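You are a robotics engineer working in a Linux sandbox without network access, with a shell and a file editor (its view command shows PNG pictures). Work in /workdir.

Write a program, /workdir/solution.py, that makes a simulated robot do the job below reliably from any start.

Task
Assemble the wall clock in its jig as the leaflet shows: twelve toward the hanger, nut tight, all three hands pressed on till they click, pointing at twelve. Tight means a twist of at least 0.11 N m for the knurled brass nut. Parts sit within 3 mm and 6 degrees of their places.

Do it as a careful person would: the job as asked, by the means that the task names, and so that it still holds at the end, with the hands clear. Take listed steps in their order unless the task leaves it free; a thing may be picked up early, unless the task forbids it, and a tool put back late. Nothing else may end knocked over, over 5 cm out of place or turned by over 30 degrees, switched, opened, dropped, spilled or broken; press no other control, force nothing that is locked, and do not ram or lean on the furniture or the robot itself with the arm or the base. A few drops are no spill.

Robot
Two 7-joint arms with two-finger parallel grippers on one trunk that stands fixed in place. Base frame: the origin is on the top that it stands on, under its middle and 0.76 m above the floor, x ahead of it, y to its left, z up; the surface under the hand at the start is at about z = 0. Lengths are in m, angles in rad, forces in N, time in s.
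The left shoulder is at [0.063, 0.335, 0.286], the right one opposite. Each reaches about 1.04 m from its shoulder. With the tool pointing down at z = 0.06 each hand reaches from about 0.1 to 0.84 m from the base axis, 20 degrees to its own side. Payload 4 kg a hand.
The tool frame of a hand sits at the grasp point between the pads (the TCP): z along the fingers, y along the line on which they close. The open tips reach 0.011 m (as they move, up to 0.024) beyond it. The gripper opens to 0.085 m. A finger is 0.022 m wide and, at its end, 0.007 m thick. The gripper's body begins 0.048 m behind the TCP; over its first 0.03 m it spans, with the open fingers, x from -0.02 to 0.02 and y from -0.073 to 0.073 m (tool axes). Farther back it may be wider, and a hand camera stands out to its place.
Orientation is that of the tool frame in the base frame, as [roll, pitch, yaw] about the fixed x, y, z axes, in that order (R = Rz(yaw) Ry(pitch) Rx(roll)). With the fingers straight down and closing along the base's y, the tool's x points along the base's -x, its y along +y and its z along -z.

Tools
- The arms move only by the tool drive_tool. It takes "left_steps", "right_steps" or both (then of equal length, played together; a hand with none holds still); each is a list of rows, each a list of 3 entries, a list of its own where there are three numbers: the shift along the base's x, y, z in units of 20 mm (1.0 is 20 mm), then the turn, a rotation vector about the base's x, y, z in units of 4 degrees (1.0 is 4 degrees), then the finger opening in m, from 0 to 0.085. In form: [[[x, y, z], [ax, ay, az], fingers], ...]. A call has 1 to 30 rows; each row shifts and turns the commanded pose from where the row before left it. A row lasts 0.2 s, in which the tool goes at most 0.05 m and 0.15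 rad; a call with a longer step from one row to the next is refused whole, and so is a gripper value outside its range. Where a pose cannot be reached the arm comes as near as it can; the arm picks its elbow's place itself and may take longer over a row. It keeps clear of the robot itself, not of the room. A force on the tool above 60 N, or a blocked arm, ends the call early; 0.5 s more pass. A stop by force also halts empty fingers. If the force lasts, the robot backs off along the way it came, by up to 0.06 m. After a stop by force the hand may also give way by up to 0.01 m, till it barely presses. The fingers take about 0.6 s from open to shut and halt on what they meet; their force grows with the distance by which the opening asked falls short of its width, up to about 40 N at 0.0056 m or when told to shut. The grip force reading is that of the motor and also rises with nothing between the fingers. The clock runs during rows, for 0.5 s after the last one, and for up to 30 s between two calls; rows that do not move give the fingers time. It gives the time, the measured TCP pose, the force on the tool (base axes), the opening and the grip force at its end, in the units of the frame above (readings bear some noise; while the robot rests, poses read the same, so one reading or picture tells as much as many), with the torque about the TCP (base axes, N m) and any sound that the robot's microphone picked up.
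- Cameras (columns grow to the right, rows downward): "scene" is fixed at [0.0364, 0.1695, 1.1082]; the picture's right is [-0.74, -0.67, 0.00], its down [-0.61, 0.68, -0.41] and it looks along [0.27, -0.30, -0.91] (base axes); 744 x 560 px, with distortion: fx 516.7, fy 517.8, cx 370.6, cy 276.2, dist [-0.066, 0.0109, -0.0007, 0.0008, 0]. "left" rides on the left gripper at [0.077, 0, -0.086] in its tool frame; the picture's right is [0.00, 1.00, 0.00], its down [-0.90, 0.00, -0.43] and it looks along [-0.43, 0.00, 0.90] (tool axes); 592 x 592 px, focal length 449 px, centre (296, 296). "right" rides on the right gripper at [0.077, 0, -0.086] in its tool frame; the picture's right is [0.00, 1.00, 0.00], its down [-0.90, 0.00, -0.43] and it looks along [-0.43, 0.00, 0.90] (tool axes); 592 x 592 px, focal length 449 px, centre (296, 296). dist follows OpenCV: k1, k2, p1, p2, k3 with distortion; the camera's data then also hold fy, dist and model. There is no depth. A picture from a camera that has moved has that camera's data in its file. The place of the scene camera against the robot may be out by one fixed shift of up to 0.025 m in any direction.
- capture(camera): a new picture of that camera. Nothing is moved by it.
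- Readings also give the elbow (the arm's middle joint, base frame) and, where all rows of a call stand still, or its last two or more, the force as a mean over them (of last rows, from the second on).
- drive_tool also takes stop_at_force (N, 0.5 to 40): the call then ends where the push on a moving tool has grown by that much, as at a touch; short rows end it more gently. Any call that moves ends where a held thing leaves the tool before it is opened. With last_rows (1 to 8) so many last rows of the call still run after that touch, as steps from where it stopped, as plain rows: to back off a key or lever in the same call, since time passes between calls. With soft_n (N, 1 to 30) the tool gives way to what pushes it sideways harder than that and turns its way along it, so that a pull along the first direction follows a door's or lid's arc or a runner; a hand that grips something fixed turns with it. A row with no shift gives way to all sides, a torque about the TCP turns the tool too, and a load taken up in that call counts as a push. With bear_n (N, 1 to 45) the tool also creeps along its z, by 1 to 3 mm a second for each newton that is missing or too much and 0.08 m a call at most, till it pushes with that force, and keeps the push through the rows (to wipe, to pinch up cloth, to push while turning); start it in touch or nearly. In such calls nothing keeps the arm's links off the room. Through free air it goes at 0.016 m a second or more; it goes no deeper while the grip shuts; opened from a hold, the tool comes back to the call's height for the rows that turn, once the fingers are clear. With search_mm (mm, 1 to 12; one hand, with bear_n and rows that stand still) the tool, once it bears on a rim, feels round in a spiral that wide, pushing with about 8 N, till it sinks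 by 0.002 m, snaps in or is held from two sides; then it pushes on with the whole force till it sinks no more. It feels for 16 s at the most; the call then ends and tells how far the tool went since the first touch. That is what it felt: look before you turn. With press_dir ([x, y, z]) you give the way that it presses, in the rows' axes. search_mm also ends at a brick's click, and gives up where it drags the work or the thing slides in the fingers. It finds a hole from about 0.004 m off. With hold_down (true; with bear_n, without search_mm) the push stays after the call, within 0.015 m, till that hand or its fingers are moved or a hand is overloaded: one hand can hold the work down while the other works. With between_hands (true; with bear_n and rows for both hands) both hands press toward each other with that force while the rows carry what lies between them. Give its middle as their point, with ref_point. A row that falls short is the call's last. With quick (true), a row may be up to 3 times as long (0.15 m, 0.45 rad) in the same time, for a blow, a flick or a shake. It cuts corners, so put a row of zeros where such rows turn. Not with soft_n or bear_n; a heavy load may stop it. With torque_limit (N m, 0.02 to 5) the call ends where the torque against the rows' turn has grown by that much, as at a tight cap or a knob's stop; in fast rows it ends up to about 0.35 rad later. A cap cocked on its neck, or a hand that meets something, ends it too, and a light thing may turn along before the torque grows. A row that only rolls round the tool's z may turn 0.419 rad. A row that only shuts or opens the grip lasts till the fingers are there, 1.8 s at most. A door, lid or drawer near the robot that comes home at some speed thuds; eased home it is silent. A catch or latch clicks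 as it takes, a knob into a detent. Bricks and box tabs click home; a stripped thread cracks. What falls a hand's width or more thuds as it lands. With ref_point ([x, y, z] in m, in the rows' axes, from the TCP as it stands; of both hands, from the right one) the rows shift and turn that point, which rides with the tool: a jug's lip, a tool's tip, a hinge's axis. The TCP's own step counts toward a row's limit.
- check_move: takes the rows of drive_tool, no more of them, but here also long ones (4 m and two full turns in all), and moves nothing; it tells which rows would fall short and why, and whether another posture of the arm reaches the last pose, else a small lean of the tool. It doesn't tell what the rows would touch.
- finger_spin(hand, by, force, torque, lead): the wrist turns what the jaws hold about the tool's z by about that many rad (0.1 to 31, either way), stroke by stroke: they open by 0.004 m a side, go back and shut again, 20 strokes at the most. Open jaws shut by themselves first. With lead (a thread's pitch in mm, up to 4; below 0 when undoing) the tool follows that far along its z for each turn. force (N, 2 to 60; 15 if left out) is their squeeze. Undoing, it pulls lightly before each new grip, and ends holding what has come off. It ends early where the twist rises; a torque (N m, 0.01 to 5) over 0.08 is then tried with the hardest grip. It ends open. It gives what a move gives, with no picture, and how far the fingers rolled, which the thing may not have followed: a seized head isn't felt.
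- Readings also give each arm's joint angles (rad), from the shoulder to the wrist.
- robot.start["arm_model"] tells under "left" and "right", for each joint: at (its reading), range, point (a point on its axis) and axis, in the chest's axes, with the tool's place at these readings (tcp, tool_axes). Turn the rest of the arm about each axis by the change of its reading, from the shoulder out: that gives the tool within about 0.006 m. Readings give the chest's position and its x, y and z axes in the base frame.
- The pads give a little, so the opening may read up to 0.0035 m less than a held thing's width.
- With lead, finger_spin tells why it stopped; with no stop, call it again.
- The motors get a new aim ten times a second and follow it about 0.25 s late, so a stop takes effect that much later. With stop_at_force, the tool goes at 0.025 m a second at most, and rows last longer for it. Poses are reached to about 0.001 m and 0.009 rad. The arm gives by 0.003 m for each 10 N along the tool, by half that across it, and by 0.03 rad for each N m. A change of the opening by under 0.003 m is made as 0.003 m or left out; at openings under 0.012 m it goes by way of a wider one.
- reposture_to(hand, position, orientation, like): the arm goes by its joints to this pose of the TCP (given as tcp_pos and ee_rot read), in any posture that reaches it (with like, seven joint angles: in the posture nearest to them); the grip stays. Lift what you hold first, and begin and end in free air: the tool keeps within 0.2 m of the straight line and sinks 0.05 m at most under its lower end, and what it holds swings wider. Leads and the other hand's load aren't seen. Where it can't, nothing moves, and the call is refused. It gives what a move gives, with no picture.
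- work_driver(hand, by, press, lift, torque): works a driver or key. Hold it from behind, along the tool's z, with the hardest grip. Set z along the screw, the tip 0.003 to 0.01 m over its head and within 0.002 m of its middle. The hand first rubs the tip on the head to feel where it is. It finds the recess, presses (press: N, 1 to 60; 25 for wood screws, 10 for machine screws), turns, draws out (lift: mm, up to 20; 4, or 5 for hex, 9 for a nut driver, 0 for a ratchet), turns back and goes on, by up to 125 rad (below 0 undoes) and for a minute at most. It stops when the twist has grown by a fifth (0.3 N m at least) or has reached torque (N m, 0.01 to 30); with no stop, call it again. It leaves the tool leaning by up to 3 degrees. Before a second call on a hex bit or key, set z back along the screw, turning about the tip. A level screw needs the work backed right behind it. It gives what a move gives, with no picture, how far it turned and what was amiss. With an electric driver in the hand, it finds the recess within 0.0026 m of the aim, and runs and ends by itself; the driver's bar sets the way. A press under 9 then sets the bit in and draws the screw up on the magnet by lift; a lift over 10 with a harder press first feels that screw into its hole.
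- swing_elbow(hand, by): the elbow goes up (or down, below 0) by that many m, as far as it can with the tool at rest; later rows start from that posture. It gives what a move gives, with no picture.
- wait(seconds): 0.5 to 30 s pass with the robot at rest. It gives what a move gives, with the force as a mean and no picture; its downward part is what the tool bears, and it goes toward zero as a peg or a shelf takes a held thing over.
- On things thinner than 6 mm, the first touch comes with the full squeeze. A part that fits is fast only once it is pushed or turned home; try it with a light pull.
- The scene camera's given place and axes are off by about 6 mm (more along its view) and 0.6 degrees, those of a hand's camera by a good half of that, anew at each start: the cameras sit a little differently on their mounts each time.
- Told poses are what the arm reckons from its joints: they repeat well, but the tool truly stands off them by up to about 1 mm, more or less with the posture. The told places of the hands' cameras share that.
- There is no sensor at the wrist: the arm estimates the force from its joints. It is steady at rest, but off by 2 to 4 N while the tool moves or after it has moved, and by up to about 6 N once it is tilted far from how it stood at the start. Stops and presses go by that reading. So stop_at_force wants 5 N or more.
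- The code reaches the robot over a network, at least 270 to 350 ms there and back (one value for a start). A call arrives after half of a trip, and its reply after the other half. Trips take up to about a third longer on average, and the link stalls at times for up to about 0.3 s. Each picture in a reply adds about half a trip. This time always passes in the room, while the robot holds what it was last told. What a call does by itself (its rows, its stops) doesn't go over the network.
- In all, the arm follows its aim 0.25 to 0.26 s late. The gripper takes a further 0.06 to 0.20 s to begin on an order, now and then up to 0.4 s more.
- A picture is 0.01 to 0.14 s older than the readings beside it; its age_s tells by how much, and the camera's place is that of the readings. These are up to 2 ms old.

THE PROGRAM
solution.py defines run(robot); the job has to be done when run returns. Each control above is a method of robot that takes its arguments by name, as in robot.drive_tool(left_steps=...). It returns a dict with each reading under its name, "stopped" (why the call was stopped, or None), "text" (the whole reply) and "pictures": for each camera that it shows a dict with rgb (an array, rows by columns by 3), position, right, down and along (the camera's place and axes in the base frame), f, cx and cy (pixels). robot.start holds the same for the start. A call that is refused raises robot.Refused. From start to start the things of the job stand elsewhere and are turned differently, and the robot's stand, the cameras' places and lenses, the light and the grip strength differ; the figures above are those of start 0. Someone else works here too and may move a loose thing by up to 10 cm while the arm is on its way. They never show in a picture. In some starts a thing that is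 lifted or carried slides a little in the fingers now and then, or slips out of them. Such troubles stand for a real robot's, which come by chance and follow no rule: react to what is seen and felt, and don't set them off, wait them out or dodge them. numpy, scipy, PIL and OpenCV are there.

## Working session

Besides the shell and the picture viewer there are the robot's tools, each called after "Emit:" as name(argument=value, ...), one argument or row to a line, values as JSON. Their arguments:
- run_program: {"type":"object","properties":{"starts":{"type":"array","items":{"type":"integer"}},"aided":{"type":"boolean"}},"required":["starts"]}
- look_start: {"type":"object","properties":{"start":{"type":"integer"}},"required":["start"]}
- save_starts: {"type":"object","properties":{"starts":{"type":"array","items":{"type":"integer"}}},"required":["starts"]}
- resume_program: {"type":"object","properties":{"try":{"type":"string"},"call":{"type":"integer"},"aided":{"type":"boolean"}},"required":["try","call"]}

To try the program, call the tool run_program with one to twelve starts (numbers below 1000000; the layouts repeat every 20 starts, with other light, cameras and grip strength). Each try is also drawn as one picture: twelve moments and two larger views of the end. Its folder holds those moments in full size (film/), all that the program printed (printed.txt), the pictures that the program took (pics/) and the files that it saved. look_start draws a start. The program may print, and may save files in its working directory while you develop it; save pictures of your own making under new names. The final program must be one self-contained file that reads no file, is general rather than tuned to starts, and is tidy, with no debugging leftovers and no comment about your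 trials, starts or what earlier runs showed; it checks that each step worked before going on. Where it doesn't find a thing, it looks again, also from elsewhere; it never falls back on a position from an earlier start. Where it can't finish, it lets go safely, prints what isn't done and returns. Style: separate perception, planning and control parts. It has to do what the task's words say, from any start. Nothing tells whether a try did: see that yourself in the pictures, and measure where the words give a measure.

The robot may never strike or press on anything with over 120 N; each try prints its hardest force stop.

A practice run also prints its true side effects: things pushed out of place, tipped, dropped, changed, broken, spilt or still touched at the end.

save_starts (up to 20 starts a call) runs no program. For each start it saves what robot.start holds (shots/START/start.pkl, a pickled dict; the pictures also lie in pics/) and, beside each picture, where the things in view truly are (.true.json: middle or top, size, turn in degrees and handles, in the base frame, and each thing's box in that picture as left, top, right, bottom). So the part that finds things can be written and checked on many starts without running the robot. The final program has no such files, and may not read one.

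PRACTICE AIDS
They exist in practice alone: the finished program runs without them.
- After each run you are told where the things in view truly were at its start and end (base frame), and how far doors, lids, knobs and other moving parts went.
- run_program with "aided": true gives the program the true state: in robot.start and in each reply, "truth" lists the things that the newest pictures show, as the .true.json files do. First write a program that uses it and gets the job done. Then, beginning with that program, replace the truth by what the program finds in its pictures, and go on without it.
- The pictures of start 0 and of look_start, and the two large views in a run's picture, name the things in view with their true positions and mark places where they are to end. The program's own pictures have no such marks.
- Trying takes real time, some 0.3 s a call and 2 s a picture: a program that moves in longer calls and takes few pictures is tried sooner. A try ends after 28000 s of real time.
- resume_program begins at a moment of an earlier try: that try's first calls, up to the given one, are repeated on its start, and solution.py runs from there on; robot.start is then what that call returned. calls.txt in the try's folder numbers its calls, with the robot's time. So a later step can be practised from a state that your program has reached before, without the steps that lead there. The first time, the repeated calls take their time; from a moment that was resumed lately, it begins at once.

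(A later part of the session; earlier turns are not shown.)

View /workdir/view/scenes1.png

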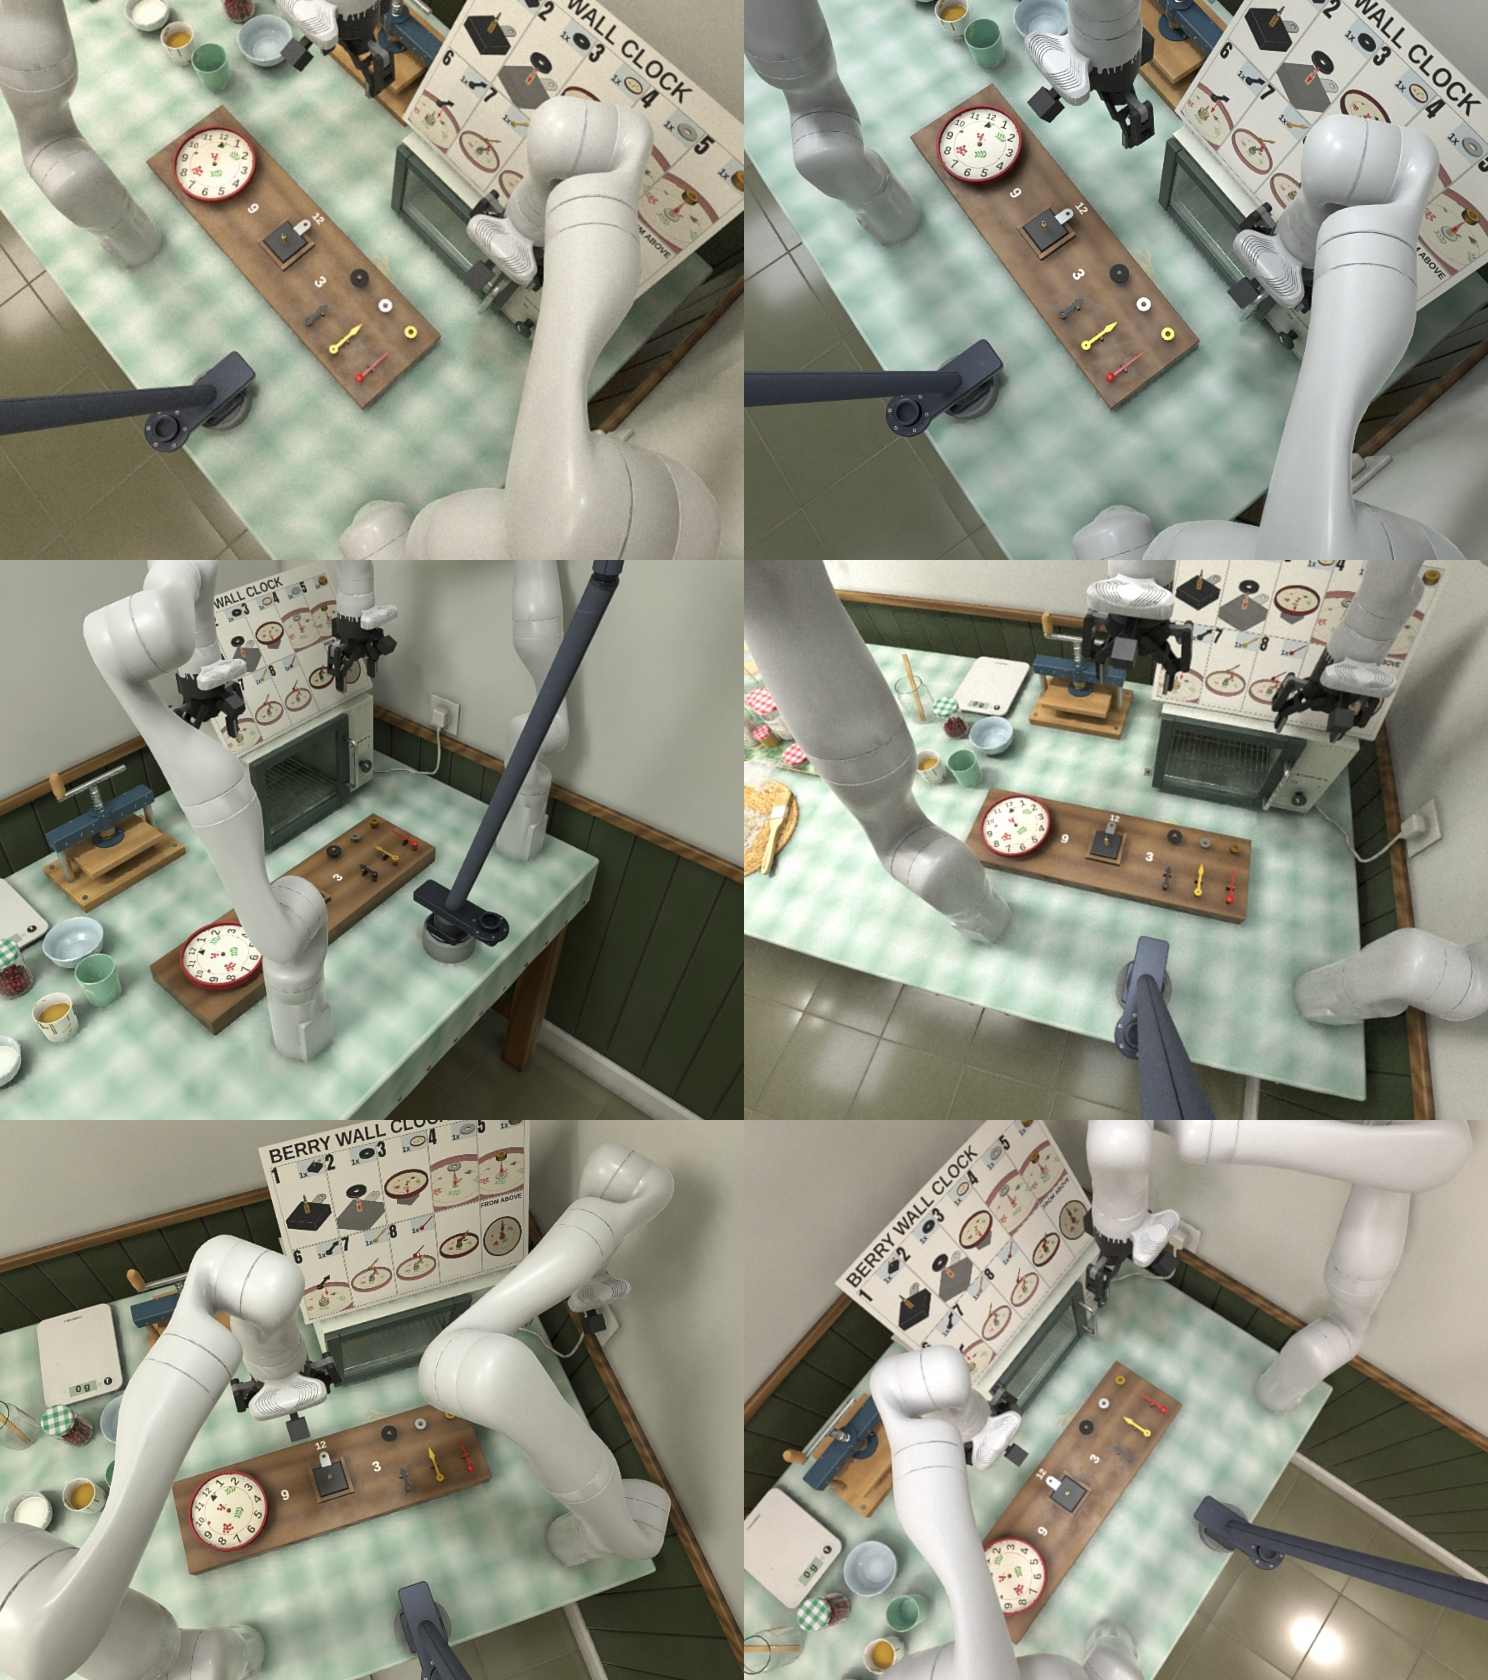

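View /workdir/view/scenes2.png

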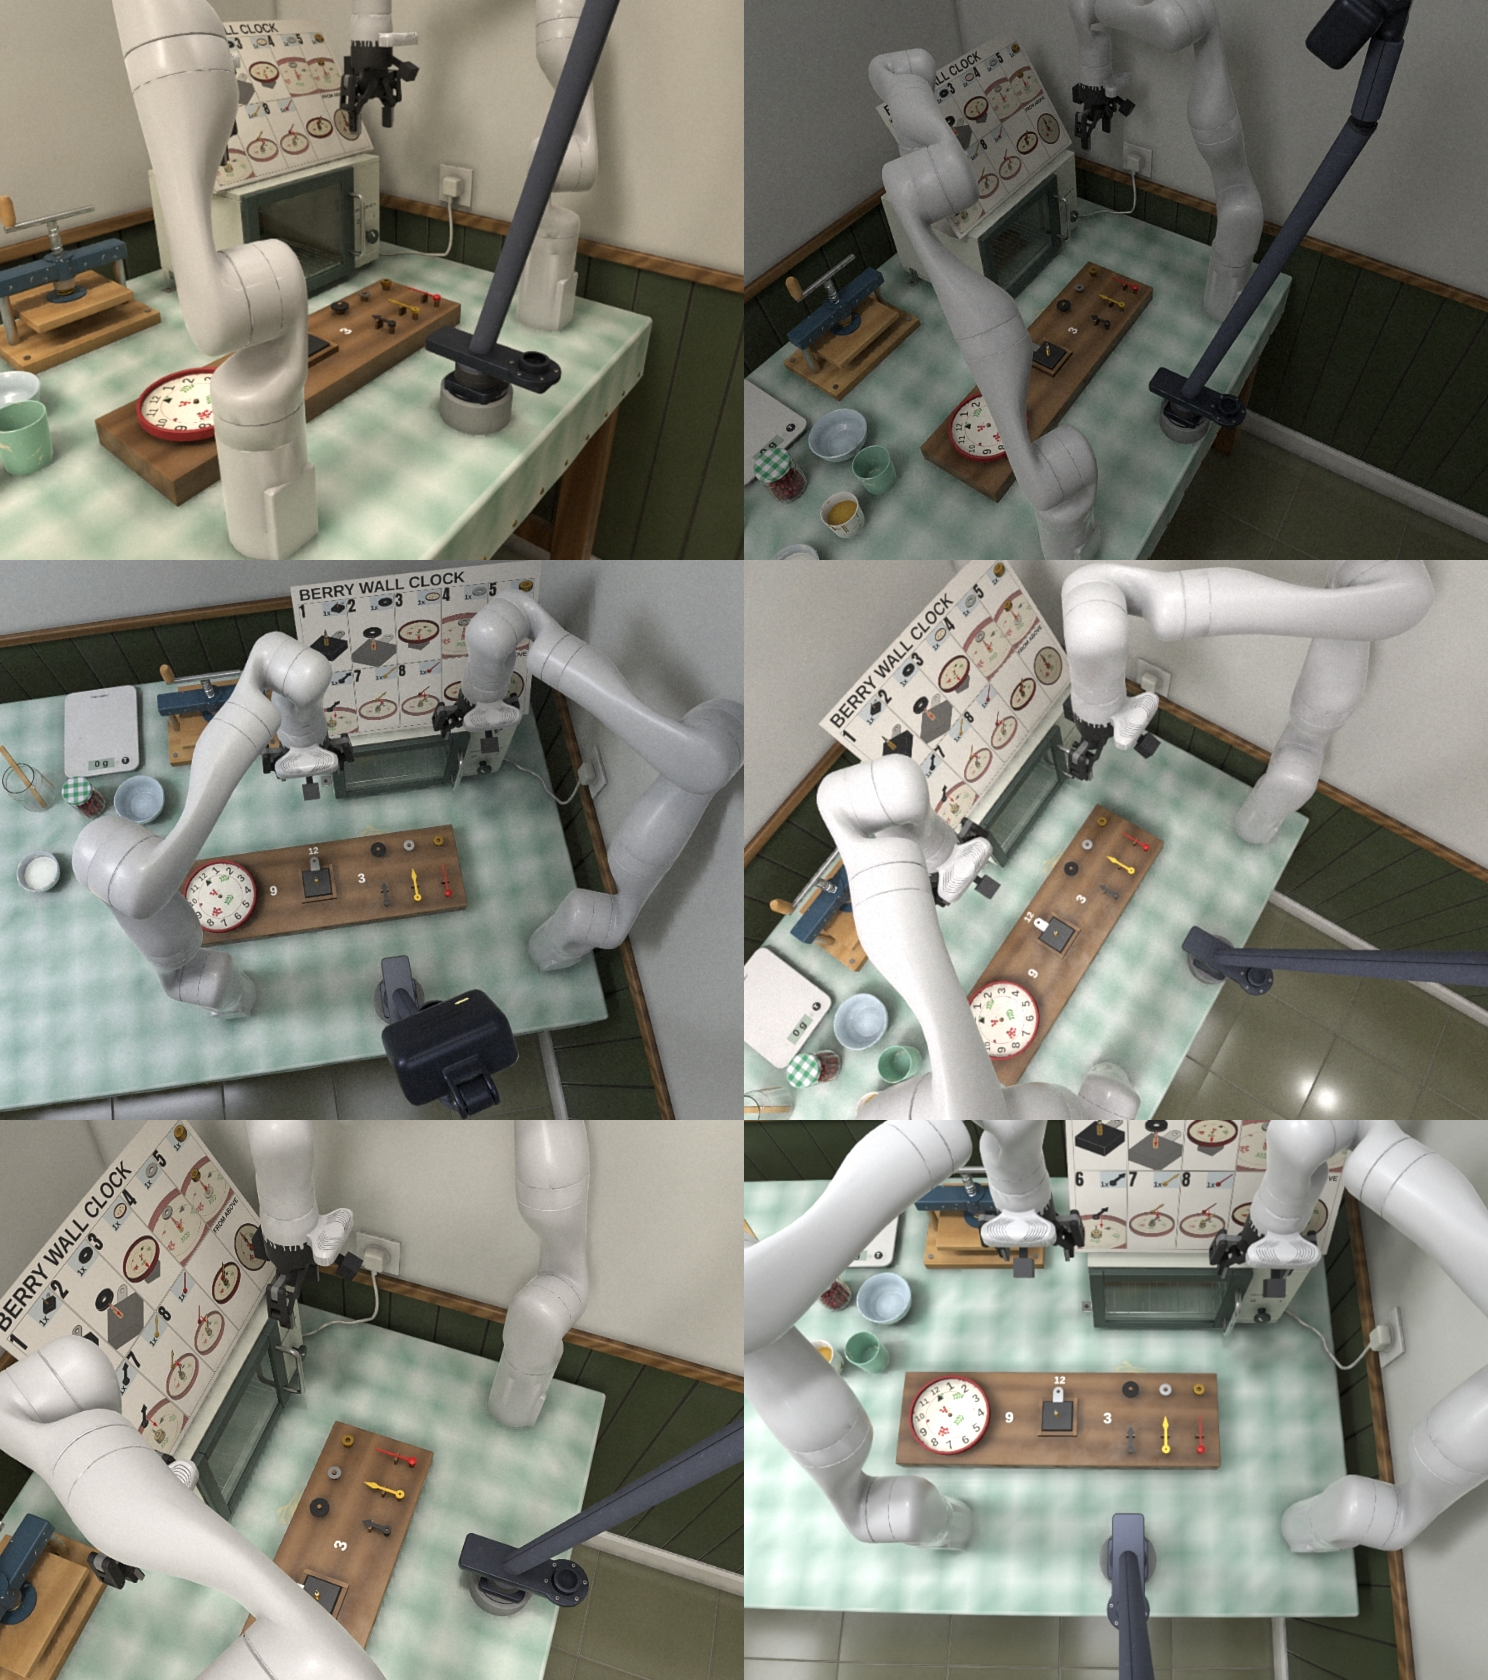

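Emit:
look_start(
  start=9,
)

```text
clock: 0.0
left_tcp_pos: [0.3598, 0.1088, 0.3872]
left_ee_rot: [3.14, 0.0, 3.14]
left_force: [0.0, 0.0, 0.0]
left_torque: [0.0, 0.0, 0.0]
left_width: 0.0852
left_finger_force: 0.1
left_joint angles: [0.321, 0.159, -0.379, 1.44, 0.059, 1.555, 2.447]
left_elbow: [0.123, 0.3151, 0.702]
right_tcp_pos: [0.4243, -0.179, 0.2946]
right_ee_rot: [-3.141, 0.002, 3.142]
right_force: [0.0, 0.0, 0.0]
right_torque: [0.0, 0.0, 0.0]
right_width: 0.0852
right_finger_force: 0.0
right_joint angles: [-0.208, 0.318, -0.801, 1.625, 0.236, 1.297, 2.51]
right_elbow: [0.1831, -0.3629, 0.687]
chest position: [0.0, 0.0, 0.2859]
chest axes: [[1.0, 0.0, 0.0], [0.0, 1.0, 0.0], [0.0, 0.0, 1.0]]
head pan, tilt: [0.225, 1.096]
pictures: runs/002_start9/pics/000_scene.png, runs/002_start9/pics/000_right.png, runs/002_start9/pics/000_left.png
```

```bash
cd /workdir; mkdir -p dev; cat > dev/base.py <<'EOF'
import numpy as np, cv2, pickle, time
from scipy.spatial.transform import Rotation as Rot
DOWN = np.diag([-1.0, 1.0, -1.0])
def rz(a): return Rot.from_rotvec([0,0,a]).as_matrix()
def ry(a): return Rot.from_rotvec([0,a,0]).as_matrix()
def rx(a): return Rot.from_rotvec([a,0,0]).as_matrix()
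class Arm:
    def __init__(s, robot, side):
        s.robot=robot; s.side=side; s.r=robot.start; s.w=min(0.085,robot.start[side+'_width']); s.shots=[]
    @property
    def p(s): return np.array(s.r[s.side+'_tcp_pos'])
    @property
    def R(s): return Rot.from_euler('xyz', s.r[s.side+'_ee_rot']).as_matrix()
    def log(s, tag=''):
        r=s.r; k=s.side
        print(tag, k, 't',r['clock'], 'p',r[k+'_tcp_pos'],'rot',r[k+'_ee_rot'],'F',r[k+'_force'],'T',r[k+'_torque'],'w',r[k+'_width'],'gf',r[k+'_finger_force'],'stop',r['stopped'], {a:b for a,b in r.items() if 'sound' in a})
    def drive(s, rows, **kw):
        s.r=s.robot.drive_tool(**{s.side+'_steps':rows}, **kw); s.w=rows[-1][2]; return s.r
    def move(s, p=None, R=None, w=None, step=0.04, turn=0.13, hold=0, **kw):
        p=s.p if p is None else np.array(p); R=s.R if R is None else R; w=s.w if w is None else w
        d=p-s.p; rv=Rot.from_matrix(R@s.R.T).as_rotvec()
        n=max(1,int(np.ceil(np.linalg.norm(d)/step)),int(np.ceil(np.linalg.norm(rv)/turn)))
        rows=[[(d/n/0.02).tolist(),(np.degrees(rv)/n/4).tolist(),w]]*n+[[[0,0,0],[0,0,0],w]]*hold
        while rows:
            s.drive(rows[:30],**kw); rows=rows[30:]
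            if s.r['stopped']: break
        return s.r
    def snap(s, name=None):
        r=s.robot.capture(camera=s.side); pic=r['pictures'][s.side]
        d=dict(pic=pic,p=s.p,R=s.R,truth=r.get('truth'),w=s.r[s.side+'_width'])
        if name:
            pickle.dump(d,open(name+'.pkl','wb')); cv2.imwrite(name+'.png',pic['rgb'][:,:,::-1])
        return pic
def truth(r):
    t=r.get('truth')
    return {x['name']:x for x in t} if t else {}
EOF
cat dev/base.py > solution.py; cat >> solution.py <<'EOF'
def run(robot):
    print(robot.start.keys()); print(robot.start['truth'])
    T=truth(robot.start)
    L=Arm(robot,'left'); A=Arm(robot,'right')
    B=np.array(T['clock work board']['centre']); lf=np.array(T['leaflet']['centre'])
    L.move([0.3,0.40,0.35],DOWN); L.log()
    print(L.r['text']); print(L.r.keys(), L.r['pictures'].keys())
    for i,dy in enumerate([0.11,-0.0,-0.11]):
        A.move([lf[0]-0.17,lf[1]+dy,lf[2]+0.03],ry(-np.radians(36))@DOWN); A.log()
        A.snap(f'leaf{i}')
    A.move([B[0]+0.05,B[1]-0.2,0.25],DOWN); A.log(); A.snap('ov0')
    A.move([B[0]+0.02,B[1]-0.2,0.13],DOWN); A.log(); A.snap('ov1')
    for n in ['rubber gasket','steel washer','knurled brass nut','second hand','minute hand','hour hand']:
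        c=np.array(T[n]['centre'])
        A.move([c[0]+0.02,c[1],0.085],DOWN); A.log(); A.snap(n.replace(' ','_'))
    A.move([B[0]+0.02,B[1]-0.1,0.13],DOWN)
    A.move([B[0]+0.02,B[1],0.115],DOWN); A.log(); A.snap('mov0')
    A.move([B[0]+0.02,B[1],0.115],ry(-np.radians(25))@DOWN); A.log(); A.snap('mov1')
    A.move([B[0]+0.02,B[1]-0.2,0.25],DOWN)
    L.move([B[0]+0.05,B[1]+0.2,0.2],DOWN); L.log(); L.snap('dial0')
    L.move([B[0]+0.03,B[1]+0.2,0.11],DOWN); L.log(); L.snap('dial1')
EOF
```

```text
(no output)
```

Emit:
run_program(
  starts=[1],
  aided=true,
)

```text
start 1: the program ran to its end; ended at 39 s after 33 calls; force stops 0; side effects: none; picture: runs/003_start1/film.png
truly, at the start (base frame, m): rubber gasket middle [0.357, -0.005, 0.054], turned -90.0 degrees; berry clock dial middle [0.305, 0.33, 0.057], turned -55.0 degrees; steel washer middle [0.357, -0.07, 0.053], turned -90.0 degrees; knurled brass nut middle [0.357, -0.132, 0.054], turned -90.0 degrees; hour hand middle [0.26, -0.005, 0.057], turned -90.0 degrees; minute hand middle [0.271, -0.069, 0.057], turned -90.0 degrees; second hand middle [0.271, -0.132, 0.058], turned -90.0 degrees; leaflet middle [0.63, -0.115, 0.373], turned -90.0 degrees; drying box door middle [0.501, -0.076, 0.127], turned to 0.0 degrees (shut 0.0, open 110.0); clock movement middle [0.318, 0.13, 0.066], turned -90.0 degrees; drying box plug middle [0.42, -0.448, 0.16], turned 180.0 degrees; drying box knob middle [0.494, -0.254, 0.08], turned to -35.0 degrees (shut -35.0, open 35.0); clock work board middle [0.305, 0.13, 0.03], turned -90.0 degrees; drying box cord middle [0.471, -0.39, 0.031]
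truly, at the end (base frame, m): rubber gasket middle [0.357, -0.005, 0.054], turned -90.0 degrees; berry clock dial middle [0.305, 0.33, 0.057], turned -55.0 degrees; steel washer middle [0.357, -0.07, 0.053], turned -90.0 degrees; knurled brass nut middle [0.357, -0.132, 0.054], turned -90.0 degrees; hour hand middle [0.26, -0.005, 0.057], turned -90.0 degrees; minute hand middle [0.271, -0.069, 0.057], turned -90.0 degrees; second hand middle [0.271, -0.132, 0.058], turned -90.0 degrees; clock movement middle [0.318, 0.13, 0.066], turned -90.0 degrees; drying box door middle [0.501, -0.076, 0.127], turned to 0.0 degrees (shut 0.0, open 110.0); mixing cup middle [0.432, 0.508, 0.035], turned -90.0 degrees; clock work board middle [0.305, 0.13, 0.03], turned -90.0 degrees; bead bowl middle [0.55, 0.49, 0.023], turned -90.0 degrees; paint cup middle [0.42, 0.6, 0.03], turned -90.0 degrees; drying box knob middle [0.494, -0.254, 0.08], turned to -35.0 degrees (shut -35.0, open 35.0); leaflet middle [0.63, -0.115, 0.373], turned -90.0 degrees; bead jar lid middle [0.57, 0.61, 0.087], turned -90.0 degrees
truly, parts that move: drying box door turns from 0 (shut) to 110 (open) degrees: 0 at the start, 0 to 0 on the way, 0 at the end; drying box knob turns from -35 (shut) to 35 (open) degrees: -35 at the start, -35 to -35 on the way, -35 at the end; press ram slides from 0 (shut) to 36 (open) mm: 0 at the start, 0 to 0 on the way, 0 at the end; press plate slides from 0 (shut) to 14 (open) mm: -0 at the start, -0 to -0 on the way, -0 at the end; press screw turns from 0 (shut) to 1620 (open) degrees: 0 at the start, 0 to 0 on the way, 0 at the end
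], [0.0, 1.0, 0.0], [0.0, 0.0, 1.0]]
dict_keys(['stopped', 'text', 'clock', 'left_tcp_pos', 'left_ee_rot', 'left_force', 'left_torque', 'left_width', 'left_finger_force', 'left_joint angles', 'left_elbow', 'right_tcp_pos', 'right_ee_rot', 'right_force', 'right_torque', 'right_width', 'right_finger_force', 'right_joint angles', 'right_elbow', "left joints allow a turn about the tool's z of", 'chest position', 'chest axes', 'truth', 'pictures']) dict_keys([])
 right t 4.7 p [0.4596, -0.0041, 0.403] rot [3.14, 0.625, 3.141] F [1.1, -0.3, 1.0] T [0.07, 0.17, 0.33] w 0.0853 gf 0.1 stop None {}
 right t 7.3 p [0.4601, -0.1152, 0.403] rot [-3.14, 0.628, 3.141] F [1.4, 0.4, 1.3] T [-0.1, 0.31, 0.35] w 0.0853 gf 0.1 stop None {}
 right t 9.2 p [0.4603, -0.2249, 0.4027] rot [3.14, 0.63, -3.142] F [1.0, -0.3, 4.2] T [-0.03, 0.44, 0.3] w 0.0853 gf 0.1 stop None {}
 right t 12.6 p [0.3552, -0.0706, 0.25] rot [-3.14, 0.005, -3.14] F [2.1, 0.4, 1.6] T [0.13, 0.24, 0.12] w 0.0853 gf 0.1 stop None {}
 right t 14.7 p [0.3251, -0.071, 0.1301] rot [-3.14, -0.005, -3.142] F [2.4, 0.8, 1.2] T [0.01, 0.15, 0.19] w 0.0853 gf 0.1 stop None {}
 right t 16.5 p [0.3771, -0.0048, 0.0852] rot [3.142, 0.0, -3.14] F [1.5, -1.2, 2.3] T [0.17, 0.06, 0.29] w 0.0853 gf 0.1 stop None {}
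 right t 18.9 p [0.3764, -0.0691, 0.084] rot [3.138, 0.002, -3.14] F [1.0, -1.3, 0.3] T [0.25, 0.15, 0.25] w 0.0853 gf 0.0 stop None {}
 right t 20.6 p [0.3767, -0.1323, 0.0856] rot [3.138, 0.002, 3.136] F [1.3, 1.5, 0.3] T [-0.14, 0.13, 0.13] w 0.0853 gf 0.0 stop None {}
 right t 22.5 p [0.2911, -0.1317, 0.0852] rot [-3.14, 0.0, -3.14] F [1.0, 0.1, 0.7] T [0.08, 0.12, 0.19] w 0.0853 gf 0.1 stop None {}
 right t 24.9 p [0.2919, -0.0699, 0.0858] rot [-3.14, -0.003, -3.14] F [1.6, 1.1, 1.2] T [-0.08, 0.19, 0.07] w 0.0853 gf 0.2 stop None {}
 right t 26.6 p [0.2802, -0.0044, 0.0841] rot [-3.136, -0.001, -3.14] F [2.1, -0.2, 1.5] T [0.11, 0.17, 0.11] w 0.0853 gf 0.0 stop None {}
 right t 29.7 p [0.3252, 0.1301, 0.1149] rot [3.142, 0.0, 3.14] F [1.4, 1.3, 0.9] T [-0.06, -0.02, 0.15] w 0.0853 gf 0.1 stop None {}
 right t 31.9 p [0.3254, 0.1297, 0.1149] rot [3.135, 0.438, 3.138] F [0.3, -0.6, 1.6] T [0.19, -0.02, 0.28] w 0.0853 gf 0.0 stop None {}
 left t 36.8 p [0.3554, 0.3296, 0.2003] rot [3.138, -0.004, -3.142] F [-1.3, 0.0, 0.8] T [-0.05, 0.02, 0.21] w 0.0853 gf 0.1 stop None {}
 left t 38.7 p [0.3348, 0.3296, 0.1102] rot [3.138, 0.0, -3.138] F [-1.3, 0.5, 1.7] T [-0.02, 0.14, -0.08] w 0.0853 gf 0.1 stop None {}
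```

```bash
cd /workdir; ls -R runs/003_start1 | head -80; head -c 6000 runs/003_start1/printed.txt; cat runs/003_start1/calls.txt | head -20
```

```text
runs/003_start1:
calls.txt
dial0.pkl
dial0.png
dial1.pkl
dial1.png
film
film.png
hour_hand.pkl
hour_hand.png
knurled_brass_nut.pkl
knurled_brass_nut.png
leaf0.pkl
leaf0.png
leaf1.pkl
leaf1.png
leaf2.pkl
leaf2.png
minute_hand.pkl
minute_hand.png
mov0.pkl
mov0.png
mov1.pkl
mov1.png
ov0.pkl
ov0.png
ov1.pkl
ov1.png
pics
printed.txt
rubber_gasket.pkl
rubber_gasket.png
second_hand.pkl
second_hand.png
solution.py
steel_washer.pkl
steel_washer.png

runs/003_start1/film:
00_0s.png
01_7s.png
02_7s.png
03_13s.png
04_19s.png
05_19s.png
06_25s.png
07_25s.png
08_30s.png
09_37s.png
10_37s.png
11_39s.png

runs/003_start1/pics:
000_left.json
000_left.png
000_right.json
000_right.png
000_scene.json
000_scene.png
003_right.json
003_right.png
006_right.json
006_right.png
008_right.json
008_right.png
011_right.json
011_right.png
013_right.json
013_right.png
015_right.json
015_right.png
018_right.json
018_right.png
020_right.json
020_right.png
022_right.json
022_right.png
025_right.json
025_right.png
027_right.json
dict_keys(['stopped', 'text', 'clock', 'left_tcp_pos', 'left_ee_rot', 'left_force', 'left_torque', 'left_width', 'left_finger_force', 'left_joint angles', 'left_elbow', 'right_tcp_pos', 'right_ee_rot', 'right_force', 'right_torque', 'right_width', 'right_finger_force', 'right_joint angles', 'right_elbow', 'chest position', 'chest axes', 'truth', 'pictures', 'arm_model'])
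[{'name': 'rubber gasket', 'centre': [0.357, -0.005, 0.054], 'size': [0.032, 0.032, 0.003], 'yaw': -90.0, 'tilt': 0, 'foot_top_z': [0.052, 0.055]}, {'name': 'berry clock dial', 'centre': [0.305, 0.33, 0.057], 'size': [0.15, 0.15, 0.014], 'yaw': -55.0, 'tilt': 0, 'foot_top_z': [0.05, 0.064]}, {'name': 'steel washer', 'centre': [0.357, -0.07, 0.053], 'size': [0.022, 0.022, 0.002], 'yaw': -90.0, 'tilt': 0, 'foot_top_z': [0.052, 0.054]}, {'name': 'knurled brass nut', 'centre': [0.357, -0.132, 0.054], 'size': [0.02, 0.02, 0.008], 'yaw': -90.0, 'tilt': 0, 'foot_top_z': [0.05, 0.058]}, {'name': 'hour hand', 'centre': [0.26, -0.005, 0.057], 'size': [0.015, 0.049, 0.006], 'yaw': -90.0, 'tilt': 0, 'foot_top_z': [0.054, 0.06]}, {'name': 'minute hand', 'centre': [0.271, -0.069, 0.057], 'size': [0.014, 0.07, 0.006], 'yaw': -90.0, 'tilt': 0, 'foot_top_z': [0.054, 0.06]}, {'name': 'second hand', 'centre': [0.271, -0.132, 0.058], 'size': [0.014, 0.071, 0.008], 'yaw': -90.0, 'tilt': 0, 'foot_top_z': [0.054, 0.062]}, {'name': 'leaflet', 'centre': [0.63, -0.115, 0.373], 'size': [0.42, 0.193, 0.265], 'yaw': -90.0, 'tilt': 0, 'foot_top_z': [0.24, 0.505]}, {'name': 'drying box door', 'centre': [0.501, -0.076, 0.127], 'handles': [[0.46, -0.186, 0.127]], 'moves': 'turns', 'axis': [0.0, 0.0, -1.0], 'pivot': [0.496, 0.068, 0.016], 'now': 0.0, 'shut_open': [0.0, 110.0]}, {'name': 'clock movement', 'centre': [0.318, 0.13, 0.066], 'size': [0.056, 0.082, 0.052], 'yaw': -90.0, 'tilt': 0, 'foot_top_z': [0.04, 0.092]}, {'name': 'drying box plug', 'centre': [0.42, -0.448, 0.16], 'size': [0.036, 0.04, 0.043], 'yaw': 180.0, 'tilt': 90, 'foot_top_z': [0.14, 0.18]}, {'name': 'drying box knob', 'centre': [0.494, -0.254, 0.08], 'handles': [[0.49, -0.254, 0.08]], 'moves': 'turns', 'axis': [1.0, 0.0, 0.0], 'pivot':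 [0.51, -0.254, 0.08], 'now': -35.0, 'shut_open': [-35.0, 35.0]}, {'name': 'clock work board', 'centre': [0.305, 0.13, 0.03], 'size': [0.6, 0.18, 0.059], 'yaw': -90.0, 'tilt': 0, 'foot_top_z': [0.0, 0.059]}, {'name': 'drying box cord', 'centre': [0.471, -0.39, 0.031], 'corners': [[0.57, -0.301, 0.04], [0.57, -0.301, 0.04], [0.412, -0.434, 0.038], [0.417, -0.437, 0.088]], 'top_z': 0.13}]
 left t 2.7 p [0.2996, 0.4004, 0.3492] rot [-3.136, 0.0, 3.14] F [-0.7, 0.3, -0.7] T [0.21, -0.08, 0.1] w 0.0853 gf 0.1 stop None {}
clock: 2.7
left_tcp_pos: [0.2996, 0.4004, 0.3492]
left_ee_rot: [-3.136, 0.0, 3.14]
left_force: [-0.7, 0.3, -0.7]
left_torque: [0.21, -0.08, 0.1]
left_width: 0.0853
left_finger_force: 0.1
left_joint angles: [0.904, -0.314, 0.873, 1.876, 0.236, 1.475, 3.063]
left_elbow: [-0.012, 0.4331, 0.6869]
right_tcp_pos: [0.322, -0.1956, 0.3837]
right_ee_rot: [-3.14, 0.002, 3.14]
right_force: [0.1, 0.0, -0.2]
right_torque: [0.0, 0.04, 0.0]
right_width: 0.0853
right_finger_force: 0.0
right_joint angles: [0.504, -0.049, 0.03, 1.662, 0.003, 1.529, 2.665]
right_elbow: [0.0452, -0.3448, 0.706]
left joints allow a turn about the tool's z of: [1.047, -6.283]
chest position: [0.0, 0.0001, 0.2857]
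chest axes: [[1.0, 0.0, 0.0], [0.0, 1.0, 0.0], [0.0, 0.0, 1.0]]
dict_keys(['stopped', 'text', 'clock', 'left_tcp_pos', 'left_ee_rot', 'left_force', 'left_torque', 'left_width', 'left_finger_force', 'left_joint angles', 'left_elbow', 'right_tcp_pos', 'right_ee_rot', 'right_force', 'right_torque', 'right_width', 'right_finger_force', 'right_joint angles', 'right_elbow', "left joints allow a turn about the tool's z of", 'chest position', 'chest axes', 'truth', 'pictures']) dict_keys([])
 right t 4.7 p [0.4596, -0.0041, 0.403] rot [3.14, 0.625, 3.141] F [1.1, -0.3, 1.0] T [0.07, 0.17, 0.33] w 0.0853 gf 0.1 stop None {}
 right t 7.3 p [0.4601, -0.1152, 0.403] rot [-3.14, 0.628, 3.141] F [1.4, 0.4, 1.3] T [-0.1, 0.31, 0.35] w 0.0853 gf 0.1 stop None {}
 right t 9.2 p [0.4603, -0.2249, 0.4027] rot [3.14, 0.63, -3.142] F [1.0, -0.3, 4.2] T [-0.03, 0.44, 0.3] w 0.0853 gf 0.1 stop None {}
 right t 12.6 p [0.3552, -0.0706, 0.25] rot [-3.14, 0.005, -3.14] F [2.1, 0.4, 1.6] T [0.13, 0.24, 0.12] w 0.0853 gf 0.1 stop None {}
 right t 14.7 p [0.3251, -0.071, 0.1301] rot [-3.14, -0.005, -3.142] F [2.4, 0.8, 1.2] T [0.01, 0.15, 0.19] w 0.0853 gf 0.1 stop None {}
 right t 16.5 p [0.3771, -0.0048, 0.0852] rot [3.142, 0.0, -3.14] F [1.5, -1.2, 2.3] T [0.17, 0.06, 0.29] w 0.0853 gf 0.1 stop None {}
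 right t 18.9 p [0.3764, -0.0691, 0.084] rot [3.138, 0.002, -3.14] F [1.0, -1.3, 0.3] T [0.25, 0.15, 0.25] w 0.0853 gf 0.0 stop None {}
 right t 20.6 p [0.3767, -0.1323, 0.0856] rot [3.138, 0.002, 3.136] F [1.3, 1.5, 0.3] T [-0.14, 0.13, 0.13] w 0.0853 gf 0.0 stop None {}
 right t 22.5 p [0.2911, -0.1317, 0.0852] rot [-3.14, 0.0, -3.14] F [1.0, 0.1, 0.7] T [0.08, 0.12, 0.19] w 0.0853 gf 0.1 stop None {}
 right t 24.9 p [0.2919, -0.0699, 0.0858] rot [-3.14, -0.003, -3.14] F [1.6, 1.1, 1.2] T [-0.08, 0.19, 0.07] w 0.0853 gf 0.2 stop None {}
 right t 26.6 p [0.2802, -0.0044, 0.0841] rot [-3.136, -0.001, -3.14] F [2.1, -0.2, 1.5] T [0.11, 0.17, 0.11] w 0.0853 gf 0.0 stop None {}
 right t 29.7 p [0.3252, 0.1301, 0.1149] rot [3.142, 0.0, 3.14] F [1.4, 1.3, 0.9] T [-0.06, -0.02, 0.15] w 0.0853 gf 0.1 stop None {}
 right t 31.9 p [0.3254, 0.1297, 0.1149] rot [3.135, 0.438, 3.138] F [0.3, -0.6, 1.6] T [0.19, -0.02, 0.28] w 0.0853 gf 0.0 stop None {}
 left t 36.8 p [0.3554, 0.3296, 0.2003] rot [3.138, -0.004, -3.142] F [-1.3, 0.0, 0.8] T [-0.05, 0.02, 0.21] w 0.0853 gf 0.1 stop None {}
 left t 38.7 p [0.3348, 0.3296, 0.1102] rot [3.138, 0.0, -3.138] F [-1.3, 0.5, 1.7] T [-0.02, 0.14, -0.08] w 0.0853 gf 0.1 stop None {}
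1 2.7 s drive_tool
2 4.7 s drive_tool
3 5.0 s capture
4 7.3 s drive_tool
5 7.6 s capture
6 9.2 s drive_tool
7 9.4 s capture
8 12.6 s drive_tool
9 12.9 s capture
10 14.7 s drive_tool
11 14.9 s capture
12 16.5 s drive_tool
13 16.8 s capture
14 18.9 s drive_tool
15 19.2 s capture
16 20.6 s drive_tool
17 20.9 s capture
18 22.5 s drive_tool
19 22.8 s capture
20 24.9 s drive_tool
```

```bash
cd /workdir; cat > dev/mont.py <<'EOF'
import sys, cv2, numpy as np
# usage: mont.py out cols scale [rot] files...
out=sys.argv[1]; cols=int(sys.argv[2]); sc=float(sys.argv[3]); fs=sys.argv[4:]
rot=False; crop=None
if fs[0]=='rot': rot=True; fs=fs[1:]
if fs[0].startswith('crop='): crop=[int(v) for v in fs[0][5:].split(',')]; fs=fs[1:]
ims=[]
for f in fs:
    im=cv2.imread(f)
    if crop: im=im[crop[1]:crop[3],crop[0]:crop[2]]
    if rot: im=im[::-1,::-1].copy()
    im=cv2.resize(im,None,fx=sc,fy=sc,interpolation=cv2.INTER_CUBIC if sc>1 else cv2.INTER_AREA)
    cv2.putText(im,'/'.join(f.split('/')[-2:])[-34:],(4,14),0,0.45,(0,255,255),1)
    ims.append(im)
h=max(i.shape[0] for i in ims); w=max(i.shape[1] for i in ims)
ims=[cv2.copyMakeBorder(i,0,h-i.shape[0],0,w-i.shape[1],0) for i in ims]
while len(ims)%cols: ims.append(np.zeros_like(ims[0]))
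cv2.imwrite(out,np.vstack([np.hstack(ims[i:i+cols]) for i in range(0,len(ims),cols)]))
EOF
R=runs/003_start1; python3 dev/mont.py view/a.png 3 1.1 rot $R/leaf0.png $R/leaf1.png $R/leaf2.png;  python3 dev/mont.py view/b.png 3 1 rot $R/ov0.png $R/ov1.png $R/mov0.png $R/mov1.png $R/dial0.png $R/dial1.png; python3 dev/mont.py view/c.png 3 1 rot $R/rubber_gasket.png $R/steel_washer.png $R/knurled_brass_nut.png $R/hour_hand.png $R/minute_hand.png $R/second_hand.png
```

```text
(no output)
```

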